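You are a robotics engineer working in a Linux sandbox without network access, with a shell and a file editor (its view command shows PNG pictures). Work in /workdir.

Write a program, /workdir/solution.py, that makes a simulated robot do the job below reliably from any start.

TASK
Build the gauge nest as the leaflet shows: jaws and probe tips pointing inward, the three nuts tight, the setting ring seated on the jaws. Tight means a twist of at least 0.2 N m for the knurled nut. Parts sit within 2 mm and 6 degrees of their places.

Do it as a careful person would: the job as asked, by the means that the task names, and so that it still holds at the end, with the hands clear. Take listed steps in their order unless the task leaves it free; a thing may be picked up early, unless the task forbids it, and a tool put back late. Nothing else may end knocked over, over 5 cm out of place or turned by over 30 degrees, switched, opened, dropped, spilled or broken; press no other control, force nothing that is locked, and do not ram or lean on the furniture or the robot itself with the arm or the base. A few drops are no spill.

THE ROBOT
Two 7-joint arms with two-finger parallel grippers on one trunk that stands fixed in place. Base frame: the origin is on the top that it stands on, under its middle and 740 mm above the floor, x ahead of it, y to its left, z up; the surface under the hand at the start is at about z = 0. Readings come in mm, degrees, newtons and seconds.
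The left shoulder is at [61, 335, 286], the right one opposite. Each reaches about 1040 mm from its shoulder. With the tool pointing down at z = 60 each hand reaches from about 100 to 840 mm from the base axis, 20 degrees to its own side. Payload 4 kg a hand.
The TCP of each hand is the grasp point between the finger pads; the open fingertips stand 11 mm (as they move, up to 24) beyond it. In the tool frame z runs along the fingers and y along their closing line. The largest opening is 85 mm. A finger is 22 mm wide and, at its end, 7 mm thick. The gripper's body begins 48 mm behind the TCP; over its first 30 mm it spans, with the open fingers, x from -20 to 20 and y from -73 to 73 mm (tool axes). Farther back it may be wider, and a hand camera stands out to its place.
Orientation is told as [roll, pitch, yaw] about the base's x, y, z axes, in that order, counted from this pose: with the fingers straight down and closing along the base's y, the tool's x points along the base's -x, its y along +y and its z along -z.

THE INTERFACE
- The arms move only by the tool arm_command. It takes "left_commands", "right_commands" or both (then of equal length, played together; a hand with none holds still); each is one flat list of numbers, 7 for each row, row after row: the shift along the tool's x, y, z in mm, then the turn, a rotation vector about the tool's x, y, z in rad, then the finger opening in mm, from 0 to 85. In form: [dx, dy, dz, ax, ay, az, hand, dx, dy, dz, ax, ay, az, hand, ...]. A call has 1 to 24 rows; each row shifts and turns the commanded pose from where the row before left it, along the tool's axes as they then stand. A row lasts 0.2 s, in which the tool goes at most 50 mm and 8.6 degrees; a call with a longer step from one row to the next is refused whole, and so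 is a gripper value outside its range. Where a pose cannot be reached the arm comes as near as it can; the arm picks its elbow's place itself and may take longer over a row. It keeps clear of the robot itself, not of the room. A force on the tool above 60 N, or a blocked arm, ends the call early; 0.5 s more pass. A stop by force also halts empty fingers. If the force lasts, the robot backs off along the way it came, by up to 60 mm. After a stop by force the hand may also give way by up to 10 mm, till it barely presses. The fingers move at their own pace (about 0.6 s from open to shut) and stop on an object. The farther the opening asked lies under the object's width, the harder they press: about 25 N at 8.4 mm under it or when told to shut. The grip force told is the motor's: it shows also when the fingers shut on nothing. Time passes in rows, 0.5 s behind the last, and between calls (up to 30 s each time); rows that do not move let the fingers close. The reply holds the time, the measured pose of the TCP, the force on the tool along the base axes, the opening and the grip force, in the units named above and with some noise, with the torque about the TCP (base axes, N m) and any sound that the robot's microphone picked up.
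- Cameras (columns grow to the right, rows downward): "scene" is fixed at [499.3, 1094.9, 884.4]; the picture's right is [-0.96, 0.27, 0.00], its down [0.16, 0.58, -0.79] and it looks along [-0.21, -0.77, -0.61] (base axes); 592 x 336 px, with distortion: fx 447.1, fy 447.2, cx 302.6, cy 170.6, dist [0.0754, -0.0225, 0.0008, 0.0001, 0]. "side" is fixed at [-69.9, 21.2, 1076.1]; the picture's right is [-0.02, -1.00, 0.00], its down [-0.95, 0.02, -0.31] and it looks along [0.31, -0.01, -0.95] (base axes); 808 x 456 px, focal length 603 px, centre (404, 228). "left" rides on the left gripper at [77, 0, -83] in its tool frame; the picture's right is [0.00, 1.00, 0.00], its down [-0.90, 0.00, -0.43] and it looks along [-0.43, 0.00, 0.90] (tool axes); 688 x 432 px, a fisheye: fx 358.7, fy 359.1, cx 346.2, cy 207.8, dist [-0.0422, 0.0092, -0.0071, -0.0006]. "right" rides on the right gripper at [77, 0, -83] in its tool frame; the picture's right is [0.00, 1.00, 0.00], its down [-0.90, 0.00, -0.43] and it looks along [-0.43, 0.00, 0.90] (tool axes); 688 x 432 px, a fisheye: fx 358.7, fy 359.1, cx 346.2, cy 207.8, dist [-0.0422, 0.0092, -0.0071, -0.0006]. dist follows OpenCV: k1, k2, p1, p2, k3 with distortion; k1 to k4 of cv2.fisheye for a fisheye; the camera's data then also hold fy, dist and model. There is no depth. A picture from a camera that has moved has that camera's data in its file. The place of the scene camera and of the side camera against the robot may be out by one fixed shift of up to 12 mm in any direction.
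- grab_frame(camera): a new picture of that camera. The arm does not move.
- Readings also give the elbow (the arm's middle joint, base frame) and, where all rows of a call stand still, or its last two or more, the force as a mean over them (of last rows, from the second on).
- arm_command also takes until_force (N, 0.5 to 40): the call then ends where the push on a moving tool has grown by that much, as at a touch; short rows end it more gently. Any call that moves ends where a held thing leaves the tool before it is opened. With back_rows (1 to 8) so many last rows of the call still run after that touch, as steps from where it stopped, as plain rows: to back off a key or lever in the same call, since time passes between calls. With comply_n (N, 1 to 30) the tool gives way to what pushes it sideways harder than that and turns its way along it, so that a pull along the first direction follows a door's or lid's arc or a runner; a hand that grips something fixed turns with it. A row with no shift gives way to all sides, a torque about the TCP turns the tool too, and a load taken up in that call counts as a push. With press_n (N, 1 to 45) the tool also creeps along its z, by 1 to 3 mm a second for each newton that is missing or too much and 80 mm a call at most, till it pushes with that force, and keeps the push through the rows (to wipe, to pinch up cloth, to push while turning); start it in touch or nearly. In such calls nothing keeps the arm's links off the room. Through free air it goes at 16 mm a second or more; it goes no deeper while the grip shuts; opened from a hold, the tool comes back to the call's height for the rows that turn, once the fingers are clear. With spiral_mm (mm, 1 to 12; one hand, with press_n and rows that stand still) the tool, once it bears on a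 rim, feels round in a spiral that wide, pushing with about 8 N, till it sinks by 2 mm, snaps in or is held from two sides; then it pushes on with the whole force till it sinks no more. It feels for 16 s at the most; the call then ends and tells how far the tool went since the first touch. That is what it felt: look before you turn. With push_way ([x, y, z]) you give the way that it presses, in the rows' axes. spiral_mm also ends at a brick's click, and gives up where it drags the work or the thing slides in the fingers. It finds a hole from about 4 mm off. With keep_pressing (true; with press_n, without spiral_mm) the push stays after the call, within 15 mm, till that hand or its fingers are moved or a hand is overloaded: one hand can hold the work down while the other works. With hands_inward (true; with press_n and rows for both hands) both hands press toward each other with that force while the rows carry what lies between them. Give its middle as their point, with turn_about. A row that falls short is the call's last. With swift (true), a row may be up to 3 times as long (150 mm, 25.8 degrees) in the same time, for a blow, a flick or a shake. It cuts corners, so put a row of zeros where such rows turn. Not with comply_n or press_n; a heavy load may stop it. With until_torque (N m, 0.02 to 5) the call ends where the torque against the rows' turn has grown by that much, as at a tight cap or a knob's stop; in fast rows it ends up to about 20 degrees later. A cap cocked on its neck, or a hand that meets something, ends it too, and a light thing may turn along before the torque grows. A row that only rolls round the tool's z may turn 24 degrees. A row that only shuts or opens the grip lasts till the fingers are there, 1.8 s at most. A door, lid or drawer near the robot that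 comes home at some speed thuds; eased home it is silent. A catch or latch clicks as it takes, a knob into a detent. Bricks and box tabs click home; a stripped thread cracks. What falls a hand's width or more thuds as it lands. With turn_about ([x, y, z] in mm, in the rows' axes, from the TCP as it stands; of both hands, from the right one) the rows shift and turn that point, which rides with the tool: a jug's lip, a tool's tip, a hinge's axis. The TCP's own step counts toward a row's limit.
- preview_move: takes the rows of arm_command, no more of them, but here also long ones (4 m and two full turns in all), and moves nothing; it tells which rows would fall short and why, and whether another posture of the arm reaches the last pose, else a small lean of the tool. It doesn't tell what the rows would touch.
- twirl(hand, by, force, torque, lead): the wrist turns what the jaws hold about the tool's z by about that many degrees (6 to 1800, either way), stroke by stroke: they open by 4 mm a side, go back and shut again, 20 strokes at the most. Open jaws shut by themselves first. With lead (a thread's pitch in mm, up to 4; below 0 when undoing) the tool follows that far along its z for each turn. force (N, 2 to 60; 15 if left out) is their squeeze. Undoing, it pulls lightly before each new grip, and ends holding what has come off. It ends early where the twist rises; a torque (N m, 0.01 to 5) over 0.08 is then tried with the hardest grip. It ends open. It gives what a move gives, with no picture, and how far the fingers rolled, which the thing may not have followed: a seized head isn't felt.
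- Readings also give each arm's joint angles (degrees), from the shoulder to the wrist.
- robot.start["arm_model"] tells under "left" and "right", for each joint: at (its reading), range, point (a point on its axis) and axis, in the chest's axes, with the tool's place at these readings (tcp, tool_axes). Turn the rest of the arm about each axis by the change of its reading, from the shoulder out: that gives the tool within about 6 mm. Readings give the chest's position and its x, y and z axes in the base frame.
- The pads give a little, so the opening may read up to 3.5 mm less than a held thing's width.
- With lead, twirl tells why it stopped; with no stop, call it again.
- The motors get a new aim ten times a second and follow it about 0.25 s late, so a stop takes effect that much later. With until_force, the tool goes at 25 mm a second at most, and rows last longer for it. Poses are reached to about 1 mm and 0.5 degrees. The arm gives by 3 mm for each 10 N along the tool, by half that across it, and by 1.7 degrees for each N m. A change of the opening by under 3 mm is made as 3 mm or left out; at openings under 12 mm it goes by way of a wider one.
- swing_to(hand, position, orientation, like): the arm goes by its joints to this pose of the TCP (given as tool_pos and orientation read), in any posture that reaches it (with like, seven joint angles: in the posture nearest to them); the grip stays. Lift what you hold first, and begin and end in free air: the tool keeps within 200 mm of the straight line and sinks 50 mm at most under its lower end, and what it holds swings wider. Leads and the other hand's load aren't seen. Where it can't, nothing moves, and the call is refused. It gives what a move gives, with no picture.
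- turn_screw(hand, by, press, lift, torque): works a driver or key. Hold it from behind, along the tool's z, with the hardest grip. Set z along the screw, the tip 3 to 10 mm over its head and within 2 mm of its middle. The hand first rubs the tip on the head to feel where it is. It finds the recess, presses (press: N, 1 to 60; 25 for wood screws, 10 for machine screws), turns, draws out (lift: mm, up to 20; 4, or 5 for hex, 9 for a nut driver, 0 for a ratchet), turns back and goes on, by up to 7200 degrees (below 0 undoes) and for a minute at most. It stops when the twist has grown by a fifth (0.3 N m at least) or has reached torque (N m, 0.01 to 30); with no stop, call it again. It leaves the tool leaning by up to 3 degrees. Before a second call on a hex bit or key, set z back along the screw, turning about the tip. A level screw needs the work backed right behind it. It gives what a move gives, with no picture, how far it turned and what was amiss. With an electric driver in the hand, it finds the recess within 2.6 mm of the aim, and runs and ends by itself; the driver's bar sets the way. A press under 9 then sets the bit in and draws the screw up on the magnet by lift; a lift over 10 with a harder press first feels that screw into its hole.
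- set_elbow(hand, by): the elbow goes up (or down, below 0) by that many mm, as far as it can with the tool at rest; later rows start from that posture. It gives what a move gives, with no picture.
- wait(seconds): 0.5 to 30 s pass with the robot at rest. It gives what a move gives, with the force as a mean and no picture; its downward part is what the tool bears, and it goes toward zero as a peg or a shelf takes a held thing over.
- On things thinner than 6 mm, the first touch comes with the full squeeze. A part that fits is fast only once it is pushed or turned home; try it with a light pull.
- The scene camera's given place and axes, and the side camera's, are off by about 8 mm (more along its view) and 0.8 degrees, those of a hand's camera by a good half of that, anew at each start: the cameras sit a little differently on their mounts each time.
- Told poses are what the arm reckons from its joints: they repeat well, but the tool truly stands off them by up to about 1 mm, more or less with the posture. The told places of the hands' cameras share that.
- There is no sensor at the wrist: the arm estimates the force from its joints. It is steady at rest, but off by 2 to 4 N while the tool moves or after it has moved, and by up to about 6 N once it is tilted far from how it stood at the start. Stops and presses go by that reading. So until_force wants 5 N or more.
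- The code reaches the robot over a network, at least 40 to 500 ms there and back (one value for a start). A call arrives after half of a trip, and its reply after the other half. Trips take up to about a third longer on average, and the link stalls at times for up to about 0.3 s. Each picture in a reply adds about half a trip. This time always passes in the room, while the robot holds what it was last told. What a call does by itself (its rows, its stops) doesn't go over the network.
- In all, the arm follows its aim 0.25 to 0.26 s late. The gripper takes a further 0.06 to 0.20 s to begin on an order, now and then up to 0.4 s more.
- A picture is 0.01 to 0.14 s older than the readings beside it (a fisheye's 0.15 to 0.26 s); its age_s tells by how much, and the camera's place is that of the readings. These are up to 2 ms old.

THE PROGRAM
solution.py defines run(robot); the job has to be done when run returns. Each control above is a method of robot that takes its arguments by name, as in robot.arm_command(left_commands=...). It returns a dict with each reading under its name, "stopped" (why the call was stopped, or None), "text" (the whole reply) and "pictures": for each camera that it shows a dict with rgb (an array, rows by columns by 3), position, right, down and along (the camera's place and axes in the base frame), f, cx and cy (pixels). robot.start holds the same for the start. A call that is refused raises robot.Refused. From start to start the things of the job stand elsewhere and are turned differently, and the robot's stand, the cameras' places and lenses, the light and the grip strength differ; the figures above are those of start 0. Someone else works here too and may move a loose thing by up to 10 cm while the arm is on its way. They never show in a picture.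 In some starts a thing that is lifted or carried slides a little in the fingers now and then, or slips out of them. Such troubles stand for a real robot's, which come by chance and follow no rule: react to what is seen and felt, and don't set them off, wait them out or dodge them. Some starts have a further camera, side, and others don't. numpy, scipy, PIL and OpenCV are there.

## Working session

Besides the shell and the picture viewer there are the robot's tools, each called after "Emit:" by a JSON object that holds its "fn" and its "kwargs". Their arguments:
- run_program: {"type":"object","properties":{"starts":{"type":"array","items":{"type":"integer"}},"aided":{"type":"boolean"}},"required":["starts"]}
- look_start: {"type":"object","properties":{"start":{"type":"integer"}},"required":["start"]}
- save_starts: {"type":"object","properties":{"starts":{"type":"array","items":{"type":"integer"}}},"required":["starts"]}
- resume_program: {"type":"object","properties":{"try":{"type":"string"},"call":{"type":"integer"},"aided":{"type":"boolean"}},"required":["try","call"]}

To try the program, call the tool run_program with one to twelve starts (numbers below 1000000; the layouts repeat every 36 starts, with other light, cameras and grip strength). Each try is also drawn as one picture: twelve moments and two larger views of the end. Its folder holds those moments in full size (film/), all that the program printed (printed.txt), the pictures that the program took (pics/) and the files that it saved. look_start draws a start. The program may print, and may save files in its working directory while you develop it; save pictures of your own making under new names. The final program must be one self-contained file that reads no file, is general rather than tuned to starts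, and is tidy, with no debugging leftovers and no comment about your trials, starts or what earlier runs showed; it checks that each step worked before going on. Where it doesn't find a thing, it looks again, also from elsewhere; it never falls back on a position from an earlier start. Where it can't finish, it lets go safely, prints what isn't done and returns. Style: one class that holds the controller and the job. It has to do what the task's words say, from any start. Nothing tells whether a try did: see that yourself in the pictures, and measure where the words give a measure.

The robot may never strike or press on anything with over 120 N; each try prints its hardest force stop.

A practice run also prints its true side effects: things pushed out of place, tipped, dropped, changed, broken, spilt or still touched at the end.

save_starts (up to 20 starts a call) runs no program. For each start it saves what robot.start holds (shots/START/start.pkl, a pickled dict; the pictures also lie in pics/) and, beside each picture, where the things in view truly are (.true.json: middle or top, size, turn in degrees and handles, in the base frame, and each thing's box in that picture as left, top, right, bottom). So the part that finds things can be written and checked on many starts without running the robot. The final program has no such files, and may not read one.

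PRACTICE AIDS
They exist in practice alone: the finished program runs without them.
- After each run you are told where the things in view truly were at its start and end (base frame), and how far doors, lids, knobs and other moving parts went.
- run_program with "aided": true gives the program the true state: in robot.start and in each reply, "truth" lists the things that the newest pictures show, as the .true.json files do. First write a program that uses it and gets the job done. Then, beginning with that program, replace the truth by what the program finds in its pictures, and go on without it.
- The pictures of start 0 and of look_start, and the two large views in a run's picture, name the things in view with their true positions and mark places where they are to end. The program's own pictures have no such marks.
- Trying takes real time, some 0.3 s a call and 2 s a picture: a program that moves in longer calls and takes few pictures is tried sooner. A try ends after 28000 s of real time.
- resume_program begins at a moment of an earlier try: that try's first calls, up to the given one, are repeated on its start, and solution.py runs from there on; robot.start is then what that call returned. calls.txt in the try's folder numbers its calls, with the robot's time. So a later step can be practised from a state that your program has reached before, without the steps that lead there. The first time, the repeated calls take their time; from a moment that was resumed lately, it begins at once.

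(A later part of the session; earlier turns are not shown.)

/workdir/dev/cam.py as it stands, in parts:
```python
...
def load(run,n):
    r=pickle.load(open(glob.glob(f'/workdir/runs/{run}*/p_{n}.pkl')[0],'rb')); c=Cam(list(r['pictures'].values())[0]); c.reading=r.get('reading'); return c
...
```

```bash
cd /workdir && cat src/d_arm.py src/e_room.py; cat dev/base.py dev/h3.py dev/env.py dev/plan.py dev/all.sh dev/lg.sh dev/ed.py
```

```text
# ---------------------------------------------------------------- arms

def joint_frames(arm, joints):
    """For rows of joint angles: the motion of each link from the model's own posture (n x 7 x 4 x 4)."""
    angles = np.radians(np.atleast_2d(joints) - arm.at)
    spins = Rotation.from_rotvec((angles[..., None] * arm.axes).reshape(-1, 3)).as_matrix().reshape(-1, 7, 3, 3)
    frames = np.zeros((len(angles), 7, 4, 4))
    frames[..., :3, :3], frames[..., 3, 3] = spins, 1
    frames[..., :3, 3] = arm.points - (spins @ arm.points[..., None])[..., 0]
    for k in range(1, 7):
        frames[:, k] = frames[:, k - 1] @ frames[:, k]
    return frames


def joint_places(arm, frames):
    return (frames[..., :3, :3] @ arm.points[..., None])[..., 0] + frames[..., :3, 3]


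def make_arm(model, chest, tool):
    """The arm's joints, told at the posture where all angles are zero and it stands straight up."""
    told = Record(at=np.array(model['at']), axes=unit(np.array(model['axis'])), tool=tool,
                  points=np.array(model['point']) + chest)
    frames = joint_frames(told, np.zeros(7))[0]
    points = joint_places(told, frames)
    axes = (frames[:, :3, :3] @ told.axes[..., None])[..., 0]
    arm = Record(at=np.zeros(7), axes=axes, points=points, tool=frames[6] @ tool, limits=np.array(model['range']),
                 signs=np.sign(axes[np.arange(7), [2, 1, 2, 1, 2, 1, 2]]),
                 shoulder=np.array([*points[0, :2], points[1, 2]]),
                 upper=points[3, 2] - points[1, 2], fore=points[5, 2] - points[3, 2])
    arm.wrist = carry(inverse(arm.tool), points[5])
    return arm


def tool_at(arm, joints):
    return joint_frames(arm, joints)[:, 6] @ arm.tool


def settle(arm, joints, goals, rounds=4):
    """The postures next to these that put the tool at the goals, and whether they do."""
    for _ in range(rounds):
        frames = joint_frames(arm, joints)
        tools = frames[:, 6] @ arm.tool
        twist = Rotation.from_matrix(goals[..., :3, :3] @ tools[:, :3, :3].transpose(0, 2, 1)).as_rotvec()
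        error = np.hstack([goals[..., :3, 3] - tools[:, :3, 3], 200 * twist])
        axes = (frames[..., :3, :3] @ arm.axes[..., None])[..., 0]
        jacobian = np.concatenate([np.cross(axes, tools[:, None, :3, 3] - joint_places(arm, frames)), 200 * axes], 2)
        gram = jacobian.transpose(0, 2, 1) @ jacobian + 25 * np.eye(6)
        joints = joints + np.degrees(jacobian @ np.linalg.solve(gram, error[..., None]))[..., 0]
    return joints, np.linalg.norm(error, axis=1) < 1.0


def joint_room(arm, joints):
    """Degrees left to the nearest joint limit; the elbow's count fourfold, as the reach hangs on them."""
    return (np.minimum(joints - arm.limits[:, 0], arm.limits[:, 1] - joints) * [1, 1, 1, 4, 1, 1, 1]).min(-1)


def postures(arm, tool, swivels=(0, -15, 15, -30, 30, -50, 50)):
    """Elbow-up postures that reach a tool pose, and how far each swivels the elbow from straight up."""
    line = carry(tool, arm.wrist) - arm.shoulder
    span = np.linalg.norm(line)
    bend = np.degrees(np.arccos(np.clip((span ** 2 - arm.upper ** 2 - arm.fore ** 2) / (2 * arm.upper * arm.fore), -1, 1)))
    if not 14 < bend < arm.limits[3, 1]:
        return np.zeros((0, 7)), np.zeros(0)
    ahead, along = line / span, (arm.upper ** 2 - arm.fore ** 2 + span ** 2) / (2 * span)
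    up, found = unit(Z - ahead * ahead[2]), []
    for swivel in swivels:
        upper = along * ahead + np.sqrt(arm.upper ** 2 - along ** 2) * (turn(ahead, swivel)[:3, :3] @ up)
        sign = 1 if upper[:2] @ line[:2] > 0 else -1
        pan = np.degrees(np.arctan2(sign * upper[1], sign * upper[0]))
        lean = sign * np.degrees(np.arccos(upper[2] / arm.upper))
        frame = turn(Z, pan) @ turn(Y, lean)
        fore = frame[:3, :3].T @ (line - upper)
        roll = np.degrees(np.arctan2(fore[1], fore[0]))
        rest = ((frame @ turn(Z, roll) @ turn(Y, bend))[:3, :3].T @ tool[:3, :3]) @ arm.tool[:3, :3].T
        for side in (1, -1):
            wrist = np.degrees([np.arctan2(side * rest[1, 2], side * rest[0, 2]), side * np.arccos(np.clip(rest[2, 2], -1, 1)),
                                np.arctan2(side * rest[2, 1], -side * rest[2, 0])])
            if abs(wrist[0]) < 125 and pan * np.sign(arm.shoulder[1]) > -135:
                found.append([*(np.array([pan, lean, roll, bend, *wrist]) * arm.signs), swivel])
    found = np.array(found)
    joints, reached = settle(arm, found[:, :7], tool)
    good = reached & (joint_room(arm, joints) > 3)
    return joints[good], found[good, 7]


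def aloofness(arm, joints):
    """How far the wrist and the elbow keep back from the front and out to the arm's own side."""
    places = joint_places(arm, joint_frames(arm, joints)) - arm.shoulder
    return (places[:, 5] + places[:, 3]) @ np.array([-0.7, np.sign(arm.shoulder[1]), 0])


# Balls (x, y, z, radius) that cover the hand with its camera and the wrist, in tool axes.
HAND_BALLS = np.array([(0, 0, -88, 42), (0, 0, -125, 46), (0, 0, -165, 48), (0, 0, -205, 48), (0, 0, -245, 50),
                       (0, 0, -280, 52), (86, 0, -98, 30), (55, 0, -120, 24), (55, -26, -162, 28),
                       (55, 26, -162, 28), (0, -38, -66, 27), (0, 38, -66, 27)], float)


def body_balls(arm, joints, opening, load=0):
    """Centres (n x m x 3) and radii of balls that cover the arm, and how many of the first belong to the hand.

    With no opening the fingers are left out; load is the radius of a part between them.
    """
    hand = HAND_BALLS
    if opening is not None:
        half, tip = opening / 2, tip_reach(opening)
        fingers = [(0, side * y, z, r) for side in (-1, 1)
                   for y, z, r in ((half + 4, tip - 10, 13), (half + 8, tip - 28, 14), (half + 15, tip - 50, 23))]
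        hand = np.vstack([hand, fingers, (0, 0, tip - 10, load)])
    frames = joint_frames(arm, joints)
    places, tools = joint_places(arm, frames), frames[:, 6] @ arm.tool
    shares = np.linspace(0, 1, 8)[:, None]
    centres = [hand[:, :3] @ tools[:, :3, :3].transpose(0, 2, 1) + tools[:, None, :3, 3],
               places[:, None, 5] + shares[:-1] * (places[:, None, 3] - places[:, None, 5]),
               places[:, None, 3] + shares[:-1] * (places[:, None, 1] - places[:, None, 3])]
    radii = [hand[:, 3], [58, 52, 48, 48, 48, 50, 56], [70, 60, 54, 54, 54, 54, 60]]
    return np.concatenate(centres, 1), np.concatenate(radii), len(hand)


def off_segment(points, a, b):
    a, line = np.asarray(a, float), np.asarray(b, float) - a
    share = np.clip(((points - a) * line).sum(-1) / (line * line).sum(-1), 0, 1)
    return np.linalg.norm(points - a - share[..., None] * line, axis=-1)


def off_solid(points, solid):
    """A lower bound of the distance from a convex solid; below zero inside it."""
    return (points @ solid[:, :3].T + solid[:, 3]).max(-1)


TRUNK_BAR = solid_of(box_corners((-120, 78), (-29, 29), (85, 120)), 0)
TRUNK_FOOT = solid_of(np.vstack([circle((0, 0, z), Z, 52, np.arange(12) / 12)[0] for z in (-5, 90)]), 0)


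def off_trunk(points):
    mast = off_segment(points, (-10, 0, 110), (-175, 0, 890)) - 22
    head = off_segment(points, (-172, -60, 896), (-172, 60, 896)) - 60
    return np.minimum.reduce([mast, head, off_solid(points, TRUNK_BAR), off_solid(points, TRUNK_FOOT)])


# ---------------------------------------------------------------- the bench, as a map of heights

CELL, MAP_CORNER, MAP_SIZE = 2.0, np.array([-120.0, -1400.0]), (480, 1200)
SPREADS = np.array([0, 1, 2, 3, 4, 5, 6, 8, 10, 12, 14, 17, 20, 23, 26, 30, 34, 38, 43, 50])
MAP_POINTS = np.dstack([np.indices(MAP_SIZE).transpose(1, 2, 0) * CELL + MAP_CORNER, np.zeros(MAP_SIZE)])


def cells_of(points):
    cells = np.clip(np.round((points[..., :2] - MAP_CORNER) / CELL).astype(int), 0, np.array(MAP_SIZE) - 1)
    return cells[..., 0], cells[..., 1]


def fill(chart, corners, value):
    outline = cv2.convexHull(np.round(16 * (corners[:, 1::-1] - MAP_CORNER[::-1]) / CELL).astype(np.int32))
    cv2.fillConvexPoly(chart, outline, value, shift=4)


def heights_of(things):
    """The map of heights for pairs of a shape and its pose."""
    heights = np.zeros(MAP_SIZE, np.int16)
    solids = [carry(pose, corners) for shape, pose in things for corners in shape.corners]
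    for corners in sorted(solids, key=lambda corners: corners[:, 2].max()):
        fill(heights, corners, int(np.ceil(corners[:, 2].max())))
    return heights


def square(side):
    return np.ones((int(side / CELL) | 1,) * 2, np.uint8)


def bench_extent(bare, shoulders):
    """The least and greatest x and y to which the bench is known to reach; walls may stand right behind."""
    solid = cv2.morphologyEx(bare.astype(np.uint8), cv2.MORPH_OPEN, square(30))
    known = np.vstack([MAP_POINTS[solid > 0], shoulders - 110, shoulders + 110, (640, 0, 0)])
    return known[:, :2].min(0), known[:, :2].max(0)


def unknown_heights(clear, extent):
    """Safe heights for all that is not known to be clear: small things are low, large ones lean back."""
    x, y, taken = MAP_POINTS[..., 0], MAP_POINTS[..., 1], (~clear).astype(np.uint8)
    taken = cv2.morphologyEx(taken, cv2.MORPH_OPEN, square(8))
    low = np.minimum(24 + 1.5 * CELL * cv2.distanceTransform(taken, cv2.DIST_L2, 3), 75)
    large = cv2.dilate(cv2.morphologyEx(taken, cv2.MORPH_OPEN, square(130)), square(30)) & taken
    foot = np.maximum.accumulate(np.where(large, 130, np.maximum(x, 130)), axis=0)
    heights = taken * np.where(large & (x > 130), np.minimum(8 + 2.1 * (x - foot), 280), low)
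    return np.where((y < extent[0][1]) | (y > extent[1][1]) | (x > extent[1][0]), 2000, heights).astype(np.int16)


def relief_of(heights):
    """For each cell, the greatest height within each of the SPREADS."""
    kernels = [cv2.getStructuringElement(kind, (3, 3)) for kind in (cv2.MORPH_CROSS, cv2.MORPH_RECT)]
    layers = []
    for spread in range(SPREADS[-1] + 1):
        if spread in SPREADS:
            layers.append(heights)
        heights = cv2.dilate(heights, kernels[spread % 2])
    return cv2.merge(layers)


def off_relief(relief, points):
    """Distance of points from all that stands on the bench, and from the bench itself."""
    aside = np.r_[0, SPREADS[:relief.shape[-1]] + 0.5] * CELL
    above = np.maximum(points[..., 2:] - relief[cells_of(points)], 0)
    return np.minimum(np.hypot(aside[:-1], above).min(-1), aside[-1])


import json, pickle, time
np.set_printoptions(suppress=True, precision=2, linewidth=200)
NAMES={'stepped jaw':'jaw','knurled nut':'nut','probe cradle':'cradle','gauge probe':'probe','setting ring':'ring'}
def layout_of(robot):
    D=json.load(open('/workdir/dev/layouts.json'))
    key=np.array(robot.start['right_tool_pos']+robot.start['left_tool_pos'])
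    k=min(D,key=lambda k:np.abs(np.array(D[k]['key'])-key).sum())
    log('layout',k,np.abs(np.array(D[k]['key'])-key).sum())
    return D[k]
def true_pose(t):
    k=NAMES[t['name']]
    P=shift(*t['centre'][:2],7.0 if k=='probe' else 0)@turn(Z,t['yaw']+(180 if k in('jaw','probe') else 0))
    return P@shift(1.2) if k=='probe' else P
def dev_heights(L):
    px,py=L['plate']; H=np.zeros(MAP_SIZE,np.int16); x,y=MAP_POINTS[...,0],MAP_POINTS[...,1]
    for cx,cy,half in ((px+265,py-100,290),(px+249,py+488,215)):
        T=[t for t in L['things'] if t['name']=='leaflet' and abs(t['centre'][1]-cy)<150]
        if T: cx,cy,half=*T[0]['centre'][:2],215
        m=(np.abs(y-cy)<half)&(x>cx-110); H[m]=np.maximum(H[m],np.clip(2*(x[m]-cx+110),0,275))
    H[np.hypot(x-px-55,y-py-316)<45]=70
    H[(np.abs(x-px+45)<62)&(np.abs(y-py+394)<27)]=23
    H[(y<py-660)|(x>px+400)]=2000
    return H
def keep(name,view,**more):
    v=dict(vars(view)); v['image']=np.clip(255*(view.image/255)**(1/1.4),0,255).round().astype(np.uint8) if 'rgb' not in v else None; v.update(more)
    pickle.dump(v,open(f'v_{name}.pkl','wb'))
_make_view=make_view
def make_view(p):
    v=_make_view(p); v.rgb=np.array(p['rgb']); return v
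def log(*a):
    with open('log.txt','a') as f: print(*a,file=f)
import zlib, traceback, os
class Counted:
    def __init__(s,robot,n=0): s.r=robot; s.n=n; s.start=robot.start; s.Refused=robot.Refused
    def __getattr__(s,k):
        f=getattr(s.r,k)
        def call(**a): s.n+=1; return f(**a)
        return call
def six(A,B):
    D=inverse(A)@B; return np.r_[D[:3,3],rotation_between(A,B)].round(1)
class Test(NestBuilder):
    nv=0; tag=''; rec=None; gf=0
    def note(s,*a): log(f'[{s.robot.n} {s.reading["time"]:.0f}s]',*a)
    def state(s):
        h=s.hand; r=s.reading
        return f'F {np.round(r[h+"_contact_force"],0)} Mz {r[h+"_wrist_torque"][2]} w {s.width(h)} err {(s.tool(h)-s.aim[h])[:3,3].round(1)} {(r["stopped"] or "")[:50]}'
    def save(s):
        d={k:v for k,v in vars(s).items() if k not in('robot','reading','views','relief','phantoms')}
        d['bare']=np.any([s.bare,*map(shade_of,s.parts)],0)
        strip=lambda p:Record(**{**vars(p),'view':None})
        d['parts']=[strip(p) for p in s.parts]; d['held']=s.held and Record(**{**vars(s.held),'part':strip(s.held.part)})
        d['last']={k:v for k,v in s.reading.items() if k.startswith(('left','right','time'))}
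        os.makedirs('st',exist_ok=True); open(f'st/{s.robot.n}.pz','wb').write(zlib.compress(pickle.dumps(d),1))
    def next_step(s):
        s.save()
        try: return super().next_step()
        except Setback as e: s.note('SETBACK',e); raise
    def look(s):
        v=super().look(); v.n=s.robot.n; os.makedirs('vw',exist_ok=True)
        pickle.dump(dict(jpg=cv2.imencode('.png',v.rgb)[1],hand=v.hand,tool=v.tool,pose=v.pose,focal=v.focal,centre=v.centre,dist=v.dist,screens=v.screens,tint=s.tint[v.hand],plate=s.plate),open(f'vw/{v.n}.pkl','wb'))
        return v
    def call(s,c,**a):
        try: return super().call(c,**a)
        finally:
            r=s.reading; more=[(k,v) for k,v in r.items() if not k.startswith(('left_','right_','chest')) and k not in('text','pictures','truth','stopped','time') and 'allow a turn' not in k and not k.startswith('stopped')]
            if more or (r['stopped'] and 'until_force' not in a): s.note('   TEXT',(r['stopped'] or '')[:70],more)
    def inspect(s,point,reach,unlike=(),aside=0.0):
        v=super().inspect(point,reach,unlike,aside); s.note('inspect',s.hand,point.round(),reach,'->',v.tool[:3,3].round() if v else None); return v
    def calibrate(s):
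        m=s.mount[s.hand]; ok=super().calibrate(); s.note('calibrate',s.hand,ok,six(m,s.mount[s.hand]),s.plate[:3,3],round(heading(s.plate),2)); return ok
    def get_bearings(s):
        super().get_bearings(); s.note('STOCK',' '.join(f'{p.kind[0]}({p.pose[0,3]:.0f},{p.pose[1,3]:.0f}){p.score:.2f}' for p in sorted(s.parts,key=lambda p:p.kind)),bench_extent(s.bare,s.shoulders))
    def park(s,h):
        n=s.robot.n; super().park(h)
        if s.robot.n>n: s.note('park',h,s.aim[h][:3,3].round(),s.joints(h))
    def refine(s,p,v):
        P=p.pose; super().refine(p,v); s.note(' refine',p.kind,six(P,p.pose),round(p.score,2),p.seat)
    def pick(s,p):
        g=p.grasp; s.note('PICK',p.hand,p.part.kind,p.part.pose[:3,3].round(),'tilt %.0f w %d cost %.0f'%(np.degrees(np.arccos(min(-(g.pose@g.hold)[2,2],1))),g.width,p.cost),'seat %d'%p.seating.seat if hasattr(p,'seating') else 'MOVE')
        super().pick(p); s.note(' lifted',s.state())
    def measure_hold(s,v):
        H=s.held.hold
        try: super().measure_hold(v)
        finally: s.note(' hold',six(inverse(H),inverse(s.held.hold)),'sup %.2f'%edge_support(v,SHAPES[s.held.kind],v.tool@inverse(s.held.hold)))
    def sight_plate(s,v):
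        P=super().sight_plate(v); s.note(' plate',six(s.plate,P),'sup %.2f'%edge_support(s.screened(v),PLATE,P)); return P
    def send(s,steps,openings=None,**o):
        r=super().send(steps,openings,**o)
        if s.rec is not None: s.rec.append(round(100*s.reading[s.hand+'_wrist_torque'][2])); s.gf=max(s.gf,s.reading[s.hand+'_gripper_force'])
        if 'turn_about' in o and (r or s.robot.n%8==0): s.note('  run',s.state(),s.joints(s.hand).round())
        if 'spiral_mm' in o: s.note('  spiral',s.tool(s.hand)[:3,3],s.state()[:40])
        if 'until_torque' in o: s.note('  stroke',s.state(),s.joints(s.hand).round())
        if 'until_force' in o and r: s.note('  touch',s.tool(s.hand)[:3,3],'w',s.width(s.hand))
        return r
    def lower(s,g):
        ok=super().lower(g); s.note(' lower',ok,six(g,s.tool(s.hand))); return ok
    def nip_up(s,*a):
        s.rec=[]; ok=super().nip_up(*a); s.note(' nip',ok,s.gf,' '.join(map(str,s.rec))); s.rec=None; return ok
    def sits(s,p,V):
        ok=super().sits(p,V); W=[s.screened(v,p) for v in V]; sh=SHAPES[p.kind]
        x,sup=fit_edges(lambda x:[(v,sh,p.pose@nudge(x)) for v in W],(2,2,2,3,3,3),(4,3,2,2))
        s.note(' sits',p.kind,ok,x.round(1),'%.2f'%(sup/KINDS[p.kind].fair),'share %.2f'%max(seen_edges(v,sh,p.pose).share for v in W)); return ok
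    def release(s,pose,seat=None):
        s.note(' release',pose[:3,3].round(),seat); return super().release(pose,seat)
def restore(robot,path,cls=Test):
    b=cls.__new__(cls); vars(b).update(pickle.loads(zlib.decompress(open(path,'rb').read())))
    b.robot,b.reading,b.views,b.phantoms=Counted(robot,int(path.split('/')[-1][:-3])),{**b.last,'stopped':None},[],[]
    b.redraw_map=b.update_relief
    b.update_relief(); return b
def run(robot):
    RESUME=open('/workdir/dev/resume.txt').read().strip()
    b=restore(robot,RESUME) if RESUME else Test(Counted(robot))
    try: b.build()
    except Exception: log(traceback.format_exc()); print(traceback.format_exc()[-600:])
    b.note('END',b.not_done(),'cpu',time.process_time())
import sys,glob,pickle,json,time,os
_src=''.join(open(f).read() for f in sorted(glob.glob('/workdir/src/*.py'))); open('/workdir/dev/all.py','w').write(_src); exec(compile(_src,'/workdir/dev/all.py','exec'))
exec(open('/workdir/dev/base.py').read())
sys.path.insert(0,'/workdir/dev')
from mont import mont
from cam import start,truth
LAY=json.load(open('/workdir/dev/layouts.json'))
def tool_of(r,h):
    T=shift(*r[h+'_tool_pos']); T[:3,:3]=Rotation.from_euler('xyz',r[h+'_orientation'],degrees=True).as_matrix(); return T@DOWN
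def bgr(v): return np.ascontiguousarray(v.rgb[...,::-1])
def load_survey(path):
    D=pickle.load(open(glob.glob(f'/workdir/runs/{path}/survey.pkl')[0],'rb')); V=[]
    for d in D['views']:
        v=make_view(dict(rgb=d['rgb'],right=X,down=Y,along=Z,position=(0,0,0),f=d['focal'][0],fy=d['focal'][1],cx=d['centre'][0],cy=d['centre'][1],dist=d['dist'],model='fisheye'))
        v.hand,v.tool,v.screens=d['hand'],d['tool'],d['screens']; v.pose=v.tool@D['mount'][v.hand]
        v.colours,v.free=colours_of(v,D['tint'][v.hand]),open_pixels(v); V.append(v)
    D['views']=V; return Record(**D)
def true_parts(i): return [Record(kind=NAMES[t['name']],pose=true_pose(t),seat=None) for t in LAY[str(i%36)]['things'] if t['name'] in NAMES]
def draw(v,shape,pose,size=110,px=220,label=''):
    e=seen_edges(v,shape,pose); c=np.round(project(v,pose[:3,3])) if not len(e.px) else np.round((e.px.min(0)+e.px.max(0))/2); s=px/size
    M=np.array([[s,0,-(c[0]-size/2)*s],[0,s,-(c[1]-size/2)*s]])
    im=cv2.warpAffine(bgr(v),M,(px,px),flags=cv2.INTER_CUBIC)
    for p in e.px@M[:,:2].T+M[:,2]: cv2.circle(im,(int(p[0]*16),int(p[1]*16)),10,(0,0,255),-1,cv2.LINE_AA,4)
    cv2.putText(im,label,(2,12),0,.42,(0,255,255)); return im
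def load_view(run,n):
    d=pickle.load(open(f'/workdir/runs/{run}/vw/{n}.pkl','rb'))
    v=make_view(dict(rgb=cv2.imdecode(d['jpg'],1),right=X,down=Y,along=Z,position=(0,0,0),f=d['focal'][0],fy=d['focal'][1],cx=d['centre'][0],cy=d['centre'][1],dist=d['dist'],model='fisheye'))
    v.hand,v.tool,v.screens,v.pose,v.plate=d['hand'],d['tool'],d['screens'],d['pose'],d['plate']
    v.colours,v.free=colours_of(v,d['tint']),open_pixels(v); return v
exec(open('/workdir/dev/env.py').read())
import builtins
def log(*a): pass
class Fake(NestBuilder):
    def __init__(s,i,jitter=0):
        s.L=LAY[str(i)]; st=start(i); super().__init__(Record(start=st)); s.reading=dict(st); s.ev=[]; s.dq=0
        s.plate=shift(*s.L['plate']); s.calibrated=set(HANDS); s.parts=[new_part(p.kind,p.pose) for p in true_parts(i)]
        for p in s.parts:
            if off_plate(s.plate,p.pose[:3,3])<-5: p.pose=shift(z=12)@p.pose
        s.update_relief()
        for h in HANDS:
            s.hand=h; s.lift(max(330-s.aim[h][2,3],0))
        s.park('left'); s.hand='right'; s.parked['right']=s.parking('right')[0]
    def chart(s,v): pass
    def update_relief(s):
        s.fixtures=np.maximum(dev_heights(s.L),heights_of([(PLATE,s.plate)])); s.relief=s.relief_without(None)
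    def put(s,q,T):
        h=s.hand; s.reading[h+'_joint angles']=list(q); s.reading[h+'_tool_pos']=list(T[:3,3]); s.reading[h+'_orientation']=list(Rotation.from_matrix((T@DOWN)[:3,:3]).as_euler('xyz',degrees=True)); s.aim[h]=T
    def swing(s,q,T): s.dq+=np.abs(q-s.joints(s.hand)).max(); s.put(q,T)
    def move(s,goal,**o):
        q,ok=settle(s.arms[s.hand],s.joints(s.hand)[None],goal,12)
        if not ok[0] or joint_room(s.arms[s.hand],q)[0]<0: s.ev.append('!short')
        s.put(q[0],goal)
    def grip(s,o): s.opening[s.hand]=min(o,85); s.reading[s.hand+'_grip_width']=o+SQUEEZE
    def look(s): return Record(screens=[],tool=np.eye(4),pose=s.aim[s.hand]@s.mount[s.hand])
    def inspect(s,*a): return None
    def refine(s,p,v): pass
    def measure_hold(s,v): pass
    def sight_plate(s,v): return s.plate
    def lower(s,g): s.move(g); return True
    def sits(s,p,v): return True
    def run_down(s,*a): pass
    def nip_up(s,*a): return True
    def pick(s,p):
        g=p.grasp; t=np.degrees(np.arccos(min(-(g.pose@g.hold)[2,2],1)))
        s.ev.append(p.part.kind[0].upper() if 0 else (p.hand[0].upper() if p.hand=='left' else '')+p.part.kind[0]+('' if hasattr(p,'seating') else '[mv t%d w%d c%d u%d]'%(t,g.width,p.cost,turns_from_upright(g.rest)))+('(%d)'%p.cost if hasattr(p,'seating') and p.cost>200 else ''))
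        super().pick(p)
def why(f,kind):
    o=''
    for p in f.loose(kind):
        R=f.relief_without(p); G=moving_grasps(kind,p.pose,R); F=fitting_grasps(kind,p.pose,R)
        o+=f' yaw {heading(p.pose):.0f} fit {len(F)} mv {len(G)}'
        for h in HANDS:
            ik=[postures(f.arms[h],g.pose@g.hold)[0] for g in G]
            best=max([f.clearance(h,q,False).max() for q in ik if len(q)],default=-99)
            o+=f' | {h[0]}: ik {sum(len(q)>0 for q in ik)} gap {best:.0f} pick {sum(bool(f.pick_plan(h,p,g)) for g in G)} seat {bool(f.seat_plan(h,kind,fitting_hold(kind),f.free_seats(kind)))}'
    return o
if __name__=='__main__':
    for i in map(int,sys.argv[1:]):
        t=time.process_time(); f=Fake(i); out=[]
        try:
            bad=0
            while True:
                assert len(f.ev)<45
                try:
                    if not f.next_step(): break
                except Setback as e:
                    bad+=1; f.ev.append('<'+str(e)[:14]+'>')
                    if bad>2: raise
            f.stand_clear(); f.ev.append('OK')
        except (Setback,AssertionError) as e: f.ev.append(f'<{e}>'+str([p.pose[:2,3].round() for p in f.loose(str(e).split(' ')[-1])])); f.ev=f.ev[-1:]+[str(f.L['plate']),why(f,str(e).split(' ')[-1])]
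        print(i,'%.0fs dq%d'%(time.process_time()-t,f.dq),' '.join(f.ev).replace('<The gauge nest is built.>','OK')[:420],flush=True)
export OMP_NUM_THREADS=1 OPENBLAS_NUM_THREADS=1; cd /workdir; a=(); b=(); n=0; for i in "$@"; do if ((n++%2)); then a+=($i); else b+=($i); fi; done
(python3 dev/plan.py ${a[@]} > /tmp/a.txt 2>&1 & python3 dev/plan.py ${b[@]} > /tmp/b.txt 2>&1; wait); cat /tmp/a.txt /tmp/b.txt | sort -n | sed 's/ u0\]/]/g; s/\[mv /[/g; s/array//g'
#!/bin/bash
# usage: lg.sh run_dir [extra grep -v pattern]
grep -v -e ' inspect ' -e '^ *File' -e '^  *~' -e '^    [a-z]' -e 'TEXT None \[("[a-z]* joints allow' -e 'TEXT.*the force on the tool changed' ${2:+-e "$2"} /workdir/runs/$1/log.txt | sed 's/stopped in row \([0-9]*\) ([a-z]* hand): /stop@\1 /; s/\(\.\) /  /g; s/  */ /g; s/\[ /[/g; s/ \]/]/g; s/; the commanded.*//; s/ F \[.*stop@.*//; s/-0 /0 /g' | cut -c1-${W:-150}
def sub(path,old,new):
    s=open(path).read(); assert s.count(old)==1,(path,old[:40],s.count(old)); open(path,'w').write(s.replace(old,new))
def between(path,a,b,new):
    s=open(path).read(); i=s.index(a); j=s.index(b,i); open(path,'w').write(s[:i]+new+s[j:])
J,G,F,S,FI,H,P='src/i_job.py','src/g_motion.py','src/f_grasp.py','src/h_stock.py','src/f_find.py','dev/h3.py','dev/plan.py'
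```

```bash
cd /workdir && ls runs | tail -20; ls runs/015*; cat dev/q.py; cat dev/mont.py; d=$(ls runs | grep '^015' | head -1); echo $d
```

```text
006_start0
007_start0
008_start0
009_start0
010_start1
010_start4
011_start13
011_start19
011_start2
011_start21
011_start25
011_start7
012_start9
013_start9
014_start0
014_start1
014_start9
015_start0
015_start1
015_start9
runs/015_start0:
calls.txt
film
film.png
log.txt
pics
printed.txt
solution.py
st
vw

runs/015_start1:
calls.txt
film
film.png
log.txt
pics
printed.txt
solution.py
st
vw

runs/015_start9:
calls.txt
film
film.png
log.txt
pics
printed.txt
solution.py
st
vw
exec(open('/workdir/dev/env.py').read())
FL=shift(z=14)@turn(Y,180)
def at(r,n,p):
    v=load_view(r,n); f=min(parts_in(v,'nut',v.plate,np.ones(MAP_SIZE,bool)),key=lambda f:distance(f.pose,shift(*p))); return v,shift(*f.pose[:2,3])
def held(r,n): v=load_view(r,n); return v,v.tool@inverse(fitting_hold('nut'))@shift(z=.7)
DN=[at('015_start1',n,p) for n,p in ((178,(477,41)),(403,(418,89)),(406,(418,89)),(410,(418,89)),(414,(418,89)),(803,(440,360)))]+[held('015_start1',n) for n in (426,811)]
UP=[at(*a) for a in [('014_start9',93,(314.5,-309.6)),('014_start9',103,(314.5,-309.6)),('014_start1',124,(478,71)),('012_start9',140,(415,-658)),('015_start0',479,(163,-347)),('015_start1',158,(428,93)),('015_start1',194,(299,-59))]]+[held('014_start1',132),held('012_start9',120)]
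def mk(rb,zb,ru,zu,rh,zh):
    s=new_shape(); add_rod(s,(0,0,4.5),Z,12.7,8,ends=(0,)); add_rod(s,(0,0,zb),Z,rb,zu-zb,ends=(0,)); add_circle(s,(0,0,13.9),Z,11.9); add_circle(s,(0,0,12.5),Z,3.25,.7); add_circle(s,(0,0,zh),Z,rh,.7); add_circle(s,(0,0,zu),Z,ru)
    s.solids[1]=solid_of(np.vstack([circle((0,0,z),Z,rb,np.arange(20)/20)[0] for z in (zh,4.5)])); return s
def ev(sh,S,T): return np.array([fit_edges(lambda x:[(v,sh,shift(*x,0)@P@T)],(2,2),(4,3,2,2))[1] for v,P in S])
p=np.array([8.5,0,11.9,3.3,3.25,.5]); best=ev(mk(*p),DN,FL).mean()
for st in (1,1,.5,.5):
    for k,d in enumerate((.3,0,.25,.5,.12,.4)):
        for s in (-1,1):
            q=p.copy(); q[k]+=s*d*st; e=ev(mk(*q),DN,FL).mean()
            if e>best: best,p=e,q
print(p)
for sh in (SHAPES['nut'],mk(*p)):
    print('flipped: dn',ev(sh,DN,FL),'up',ev(sh,DN,np.eye(4))); print('upright: dn',ev(sh,UP,FL),'up',ev(sh,UP,np.eye(4)))
import sys, cv2, numpy as np
def mont(files, cols, out, scale=1.0):
    ims=[cv2.imread(f) if isinstance(f,str) else f for f in files]
    ims=[i for i in ims if i is not None]
    h=max(i.shape[0] for i in ims); w=max(i.shape[1] for i in ims)
    rows=(len(ims)+cols-1)//cols
    M=np.zeros((rows*h,cols*w,3),np.uint8)
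    for k,i in enumerate(ims):
        M[k//cols*h:k//cols*h+i.shape[0],k%cols*w:k%cols*w+i.shape[1]]=i
    if scale!=1: M=cv2.resize(M,None,fx=scale,fy=scale,interpolation=cv2.INTER_AREA if scale<1 else cv2.INTER_CUBIC)
    cv2.imwrite(out,M)
if __name__=='__main__':
    mont(sys.argv[4:],int(sys.argv[1]),sys.argv[3],float(sys.argv[2]))
015_start0
```

View /workdir/runs/015_start9/film.png

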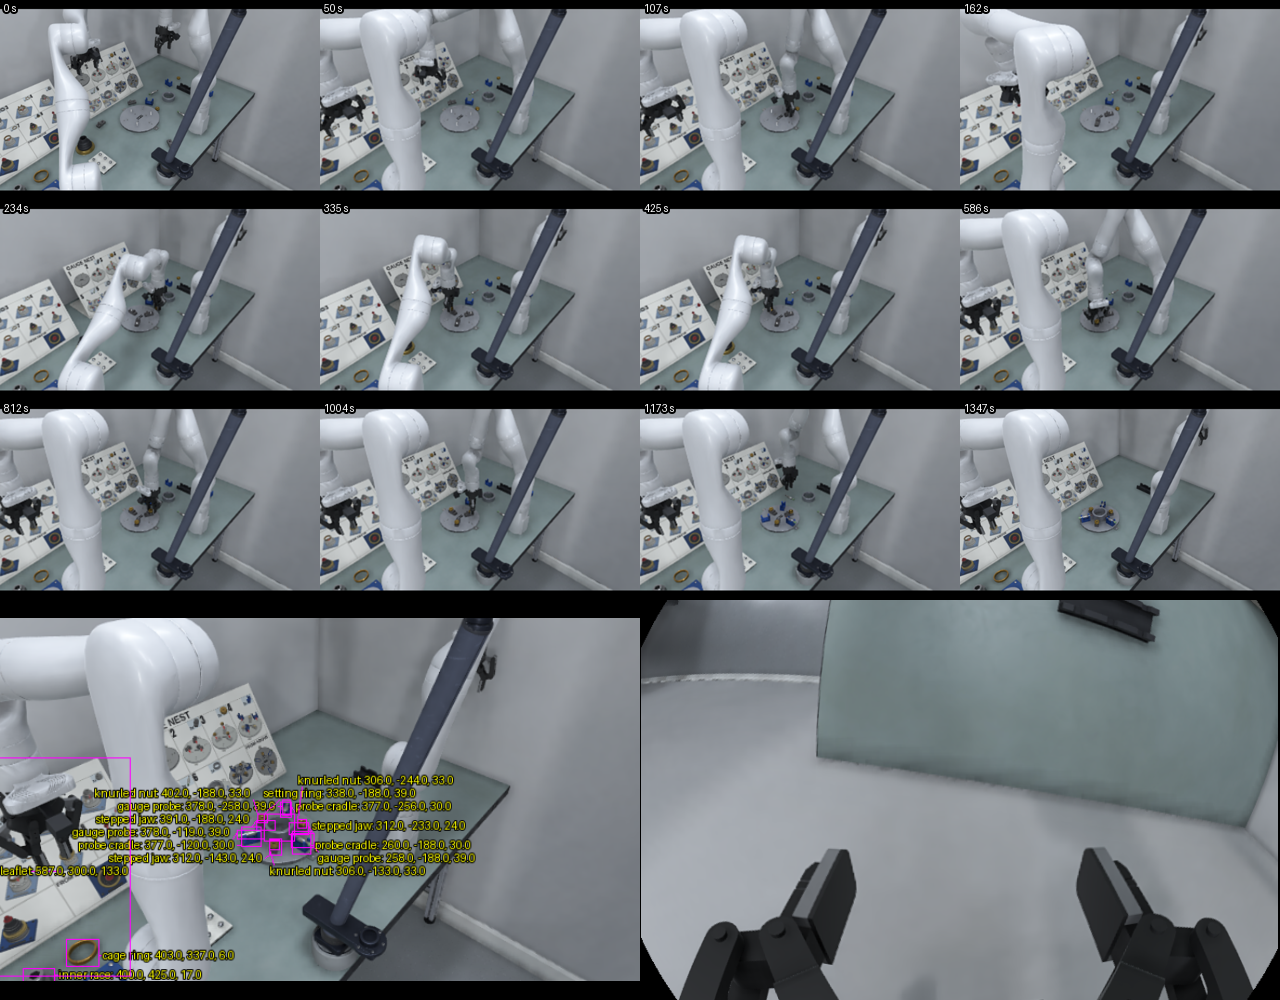

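```bash
cd /workdir && W=170 bash dev/lg.sh 015_start0 ' run \| plate \| release\| lifted\| touch' | head -150
```

```text
[4 21s] park left [134 754 320.] [-103.6 20.1 -33.6 83 11 80.3 169.9]
[16 44s] calibrate right True [1.8 -0.8 11.8 -0.4 -0.8 -0.1] [338.25 111.99 0] -0.12
[25 84s] STOCK c(124,32)1.30 c(431,-290)1.24 c(500,-349)1.24 j(429,194)1.03 j(280,308)1.13 j(191,165)1.15 n(275,3)1.19 n(163,-347)1.26 n(147,-235)1.05 p(408,-204)1.38 p(3
[25 84s] PICK right jaw [191 165 0.] tilt 0 w 22 cost 68 seat 0
[29 92s] refine jaw [-1.4 1 0 0 0 1.2] 1.12 None
[37 102s] hold [0.2 0.5 0.4 0 -0.2 0.1] sup 0.86
[39 105s] lower True [0 0 0.3 0 -0.2 -0.2]
[43 108s] sits jaw True [0.3 -0.2 -0.8 0.5 -0.4 0.2] 1.02 share 0.97
[43 108s] PICK right jaw [280 308 0.] tilt 0 w 22 cost 60 seat 1
[47 116s] refine jaw [0.5 0.6 0 0 0 -0.1] 1.13 None
[55 133s] hold [-0.3 -0.5 0.5 0 0.5 0.2] sup 0.90
[57 137s] lower True [0 -0.2 -0.5 -0.1 0 0.1]
[61 140s] sits jaw True [0.1 0.2 1.2 0.4 1.4 0.4] 1.02 share 1.00
[61 140s] PICK right jaw [429 194 0.] tilt 0 w 49 cost 50 MOVE
[65 148s] refine jaw [0.1 -0.3 0 0 0 -0.2] 1.16 None
[74 161s] PICK right jaw [280 280 0.] tilt 0 w 22 cost 54 seat 2
[78 168s] refine jaw [1.1 0.7 0 0 0 0.3] 1.13 None
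[86 182s] hold [-0.2 -0.4 -1.2 0 2.8 -0.1] sup 0.94
[88 185s] lower True [0.2 0.1 0.2 0.1 -0.3 0.2]
[92 189s] sits jaw True [0.2 -0.2 0 -1.7 0.1 0.1] 1.02 share 0.96
[92 189s] PICK right nut [275 3 0.] tilt 0 w 26 cost 32 seat 2
[96 192s] refine nut [-0.2 0.2 0 0 0 -0] 0.95 None
[104 202s] hold [0 0.4 -0.2 0 -0.6 -0] sup 0.96
[106 204s] lower True [-0.3 -0.1 0.6 0.2 0 0.1]
[111 209s] sits nut True [0.1 -0.1 0.4 0.2 1 -0] 1.07 share 1.00
[254 470s] nip False 25.6 20 21 20 20 13 38 33 40 34 37 23 30 28 17 7 -10 8 9 8 8 15 15 15 24 39 29 27 28 28 28 22 7 28 29 29 29 20 36 24 34 50 43 36 34 31 33 24 9 23 24 
[322 538s] nip True 25.6 1 -1 -1 -1 1 11 1 26 19 30 26 35 40 28 26 9 23 24 23 24 41 47 37 36 31 32 44 37 17 33 6 -3 4 4 5 5 12 32 26 24 1 25 32 30 30 25 22 8 5 5 4 4 -6 1
[325 540s] sits nut True [0.2 0.5 0 0.5 -0.7 -0] 0.98 share 1.00
[325 540s] PICK left nut [147 -235 0.] tilt 0 w 26 cost 199 seat 0
[326 550s] park right [332 -429 320.] [62 -13.4 69.2 107.7 12.8 77.4 163.8]
[336 574s] calibrate left True [-0.8 2.6 -7.1 -0.4 -0.4 0.3] [338.25 111.99 0] -0.12
[340 591s] refine nut [0.4 -0.2 0 0 0 -0] 1.01 None
[340 591s] SETBACK a nut lies otherwise than it seemed from afar
[340 591s] PICK left nut [147 -236 0.] tilt 0 w 26 cost 108 seat 0
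[345 606s] refine nut [1.1 -0.4 0 0 0 -0] 0.97 None
[353 626s] hold [0.4 0.3 1.1 0 -0.1 -0] sup 0.92
[355 629s] lower True [-0.3 0.1 0 -0.1 -0.1 -0]
[360 633s] sits nut True [0.5 0 -0.4 1.2 0.3 0] 1.02 share 1.00
[471 866s] nip True 25.6 3 6 6 5 6 29 29 32 20 23 16 25 18 13 10 8 -1 0 1 -2 -1 0 11 21 14 25 34 26 20 26 26 14 7 11 10 10 5 12 7 11 30 28 23 29 18 12 20 4 3 4 4 5 -7 20 
[474 868s] sits nut True [0.2 -0.3 0.4 0 -0.1 0] 0.98 share 1.00
[474 868s] PICK left nut [163 -347 0.] tilt 38 w 26 cost 84 MOVE
[479 877s] refine nut [0.5 0.6 0 0 0 -0] 0.82 None
[488 891s] PICK left nut [260 -100 0.] tilt 0 w 26 cost 62 seat 1
[492 896s] refine nut [0.8 0.1 0 0 0 0] 1.03 None
[500 909s] hold [0.4 0.3 1 0 -0.3 0] sup 0.90
[502 912s] lower True [-0.4 0.2 -0.2 0.1 -0.3 0.2]
[507 916s] sits nut True [0.3 -0.2 -0.1 -0.9 -0.5 -0] 0.88 share 1.00
[602 1136s] nip True 25.6 -5 -5 -5 -7 -7 17 17 15 9 9 10 15 17 15 35 5 9 6 6 4 4 38 29 28 21 10 17 5 5 28 46 15 -12 -10 -10 -9 -17 36 33 20 27 13 22 16 10 14 30 7
[605 1138s] sits nut True [0.2 -0.2 0.4 -0.8 -0.3 -0] 0.87 share 1.00
[605 1138s] PICK right cradle [500 -349 0.] tilt 0 w 24 cost 137 seat 1
[607 1147s] park left [134 754 320.] [-104.5 20.5 -35 82.9 11.6 80.5 169.2]
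[611 1153s] refine cradle [-1.6 -0.1 0 0 0 -0.2] 1.21 None
[619 1164s] hold [0.2 0.5 0.4 0 -0.2 -0.1] sup 0.88
[621 1167s] lower True [0.5 0.2 0.5 0 -0.1 0]
[625 1170s] sits cradle True [-0.8 0 -0.2 -0.1 0.3 -0.1] 1.22 share 1.00
[625 1170s] PICK right cradle [431 -290 0.] tilt 0 w 24 cost 52 seat 2
[629 1176s] refine cradle [-0.6 -0.1 0 0 0 -0.1] 1.29 None
[637 1186s] hold [-0.7 0.5 -3.1 0 -0.6 0.1] sup 0.92
[639 1189s] lower True [-0.1 0.2 -0.2 -0.2 -0.1 0.1]
[643 1192s] sits cradle True [0.5 -0.2 -0.3 -0.2 -0.1 -0.1] 1.25 share 1.00
[643 1192s] PICK right cradle [124 32 0.] tilt 15 w 46 cost 63 MOVE
[647 1203s] refine cradle [0.2 1.3 0 0 0 -0.4] 1.19 None
[656 1215s] PICK right cradle [200 0 0.] tilt 0 w 24 cost 58 seat 0
[660 1221s] refine cradle [-0.3 -1.3 0 0 0 -0.5] 1.24 None
[669 1233s] hold [0.3 0.4 0.5 0 -0.4 -0] sup 0.86
[671 1235s] lower True [0.3 0 0.7 0 0 -0.2]
[675 1239s] sits cradle True [-0.6 -0.1 -0.7 -0.3 0 0.2] 1.28 share 1.00
[675 1239s] PICK right probe [408 -204 7.] tilt 0 w 14 cost 56 seat 2
[679 1244s] refine probe [0.3 0.7 0 0 0 -1] 1.54 None
[687 1256s] hold [0 -0.5 0 0 2.7 0.5] sup 0.66
[689 1259s] lower True [-0.1 0.5 -0.5 0.1 0 -0]
[693 1262s] sits probe True [0.4 0.3 0.1 0 0.8 0.1] 1.61 share 0.93
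[693 1262s] PICK right probe [302 -192 7.] tilt 0 w 14 cost 51 seat 1
[697 1267s] refine probe [-1.6 0 0 0 0 0.7] 1.23 None
[705 1278s] hold [0.2 0.6 0.5 0 0.3 -0.1] sup 0.70
[707 1281s] lower True [-0.4 0.3 0.1 0.2 0.1 0.1]
[711 1284s] sits probe True [-0.5 -0.7 1.2 0 0.4 -0.1] 1.85 share 0.90
[714 1289s] refine probe [0.7 -0.5 0 0 0 -0.4] 1.02 None
[714 1289s] SETBACK no way to grasp a probe
[714 1289s] PICK left probe [247 -343 7.] tilt 15 w 69 cost 137 MOVE
[715 1294s] park right [332 -429 320.] [61.2 -13.5 68.5 107.9 12.7 77.2 164]
[721 1307s] refine probe [-0.7 -1.2 0 0 0 3.9] 1.41 None
[721 1307s] SETBACK a probe lies otherwise than it seemed from afar
[726 1312s] refine probe [0.4 -0.2 0 0 0 0.7] 1.08 None
[726 1312s] SETBACK no way to grasp a probe
[726 1312s] PICK left probe [247 -345 7.] tilt 15 w 69 cost 106 MOVE
[730 1316s] refine probe [0.1 0.2 0 0 0 -0.5] 1.17 None
[740 1332s] PICK left probe [300 -80 7.] tilt 0 w 14 cost 58 seat 0
[744 1339s] refine probe [0 0 0 0 0 0.] 0.0 None
[744 1339s] SETBACK a probe is no longer where it was seen
[744 1339s] PICK left probe [295 -69 7.] tilt 0 w 14 cost 56 seat 0
[748 1342s] refine probe [0.2 -0.4 0 0 0 0.2] 1.35 None
[757 1360s] hold [0.3 0 0.9 0 0.6 -0.3] sup 0.60
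[759 1363s] lower True [0 -0.4 0.1 -0.2 0.1 -0.2]
[763 1366s] sits probe True [-1.4 -0.2 1.6 0 0.7 0.4] 1.85 share 0.93
[763 1366s] PICK left ring [449 -109 0.] tilt 0 w 80 cost 44 seat 0
[767 1372s] refine ring [0.8 0.1 0 0 0 0] 0.95 None
[776 1384s] hold [-0.3 0.1 0 0 1.3 0] sup 0.32
[778 1387s] lower True [0.1 0.2 0.6 0 0.3 -0]
[782 1390s] sits ring True [-1.3 0.3 0.9 -0.3 1.1 0] 1.20 share 0.99
[788 1401s] sits jaw True [1.2 -0.5 0.4 0.9 0 -0.4] 0.87 share 0.63
[788 1401s] sits jaw True [-0.9 0.2 1.2 0.6 -0.1 0.3] 0.93 share 0.57
[788 1401s] sits jaw True [-1.2 0.6 0.2 -0.6 0.7 -0.2] 0.92 share 0.57
[788 1401s] sits cradle True [-0.3 -0.1 0.2 0.2 0.3 -0.4] 1.04 share 0.79
[788 1401s] sits cradle True [0.9 -0.5 0.8 0 -0.1 -0.3] 1.07 share 0.76
[788 1401s] sits cradle True [0.3 -0.3 0.3 0.1 0.4 -0] 1.12 share 0.77
[788 1401s] sits probe True [-0.4 1 -0.3 0 1.1 -0.1] 1.72 share 0.90
[788 1401s] sits probe True [0 -1.1 0.5 0 0.1 -0.3] 1.35 share 0.83
[788 1401s] sits probe True [-0.1 -0.4 0.2 0 0.9 0.8] 1.80 share 0.91
[788 1401s] sits ring True [-0.9 0 -0.1 0 0 0] 1.47 share 0.99
[791 1412s] park left [134 754 320.] [-104.3 20.5 -34.8 82.8 11.6 80.5 169.1]
[791 1412s] END [] cpu 53.573104434
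```

```bash
cd /workdir && sed -n '112,120p;155,166p;250,256p' runs/015_start0/calls.txt | cut -c1-150; ls runs/015_start0/st | sort -n | head -12 | tr '\n' ' '; cat dev/h4.py; python3 - <<'E'
import json,glob
f=sorted(glob.glob('/workdir/shots/0/pics/*right*.true.json'))[0]; d=json.load(open(f)); print(str(d)[:700])
E
```

```text
112 210.0 s arm_command
113 211.5 s swing_to
114 212.2 s arm_command
115 212.3 s grab_frame
116 213.6 s arm_command
117 214.9 s arm_command
118 216.5 s arm_command
119 220.8 s arm_command
120 225.0 s arm_command
155 375.2 s arm_command
156 379.4 s arm_command
157 383.8 s arm_command
158 387.9 s arm_command
159 389.1 s arm_command
160 389.9 s arm_command
161 390.6 s arm_command
162 391.4 s arm_command
163 392.5 s arm_command
164 393.3 s arm_command
165 394.0 s arm_command
166 394.8 s arm_command
250 466.2 s arm_command
251 467.0 s arm_command
252 467.8 s arm_command
253 468.5 s arm_command
254 469.5 s arm_command
255 471.6 s arm_command
256 475.8 s arm_command
0.pz 25.pz 43.pz 61.pz 74.pz 92.pz 111.pz 325.pz 340.pz 360.pz 474.pz 488.pz def run(robot):
    s=restore(robot,'/workdir/runs/012_start9/st/180.pz'); nut=[p for p in s.parts if p.kind=='nut' and p.seat is not None][0]
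    hold=fitting_hold('nut'); plan=s.seat_plan('right','nut',hold,[nut.seat]); s.grip(35)
    s.travel(plan.joints,shift(z=HOVER)@s.plate@plan.place@hold)
    seat=s.sight_plate(s.look())@plan.place
    square=seat@shift(z=9+1.6+tip_reach(26))@DOWN
    log('q',s.joints('right')); s.move(square); log('q',s.joints('right'))
    for d in (-24,-24,-24,-24,48,48,48,48,-96): s.roll(d); log('roll',d,s.joints('right').tolist(),s.state())
    s.roll(-72)
    for k in range(14):
        s.grip(14); st=s.roll(144 if k<13 else 72,until_torque=0.22); s.grip(35)
        now=rotation_between(square,s.aim['right'])[2]; s.roll(-72-now if k<13 else -now)
    hold=shift(*seat[:3,:3].T@(3*X))@shift(z=-1.5)@hold; n=0
    for k in range(16):
        s.move(seat@turn(Z,15)@hold); s.grip(12); M=[s.reading['right_wrist_torque'][2]]; W=[s.width('right')]
        for a in range(12,-16,-3):
            s.move(seat@turn(Z,a)@hold); M.append(s.reading['right_wrist_torque'][2]); W.append(s.width('right'))
        f=s.reading['right_gripper_force']; s.grip(35); log('deep',np.round(np.array(M)*100).astype(int),s.reading['right_wrist_torque'][2],'w',min(W),max(W),f); n+=min(M)<-0.33
        if n>=3: break
    for th in (0.25,0.25,0.3,0.3):
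        s.move(seat@turn(Z,15)@hold); s.grip(12); m=s.reading['right_wrist_torque'][2]; st=s.move(seat@turn(Z,-15)@hold,twist=1.5,until_torque=th); log('   ',th,m,st); s.grip(35); log('   ',s.state())
    s.lift(70)
{'time_s': 0.0, 'things': [{'name': 'stepped jaw', 'centre': [428.0, 194.0, 12.0], 'size': [49.0, 22.0, 23.0], 'yaw': 126.0, 'tilt': 0, 'foot_top_z': [0.0, 23.0], 'box': [554, 85, 603, 136]}, {'name': 'probe cradle', 'centre': [431.0, -290.0, 18.0], 'size': [46.0, 24.0, 35.0], 'yaw': 56.0, 'tilt': 0, 'foot_top_z': [0.0, 35.0], 'box': [91, 89, 150, 145]}, {'name': 'gauge probe', 'centre': [246.0, -345.0, 7.0], 'size': [69.0, 14.0, 14.0], 'yaw': -158.0, 'tilt': 0, 'foot_top_z': [0.0, 14.0], 'box': [51, -70, 119, 11]}, {'name': 'stepped jaw', 'centre': [192.0, 165.0, 12.0], 'size': [49.0, 22.0, 23.0], 'yaw': 24.0, 'tilt': 0, 'foot_top_z': [0.0, 23.0], 'box': [526, -124, 590, -60]}, {'name': 'pr
```

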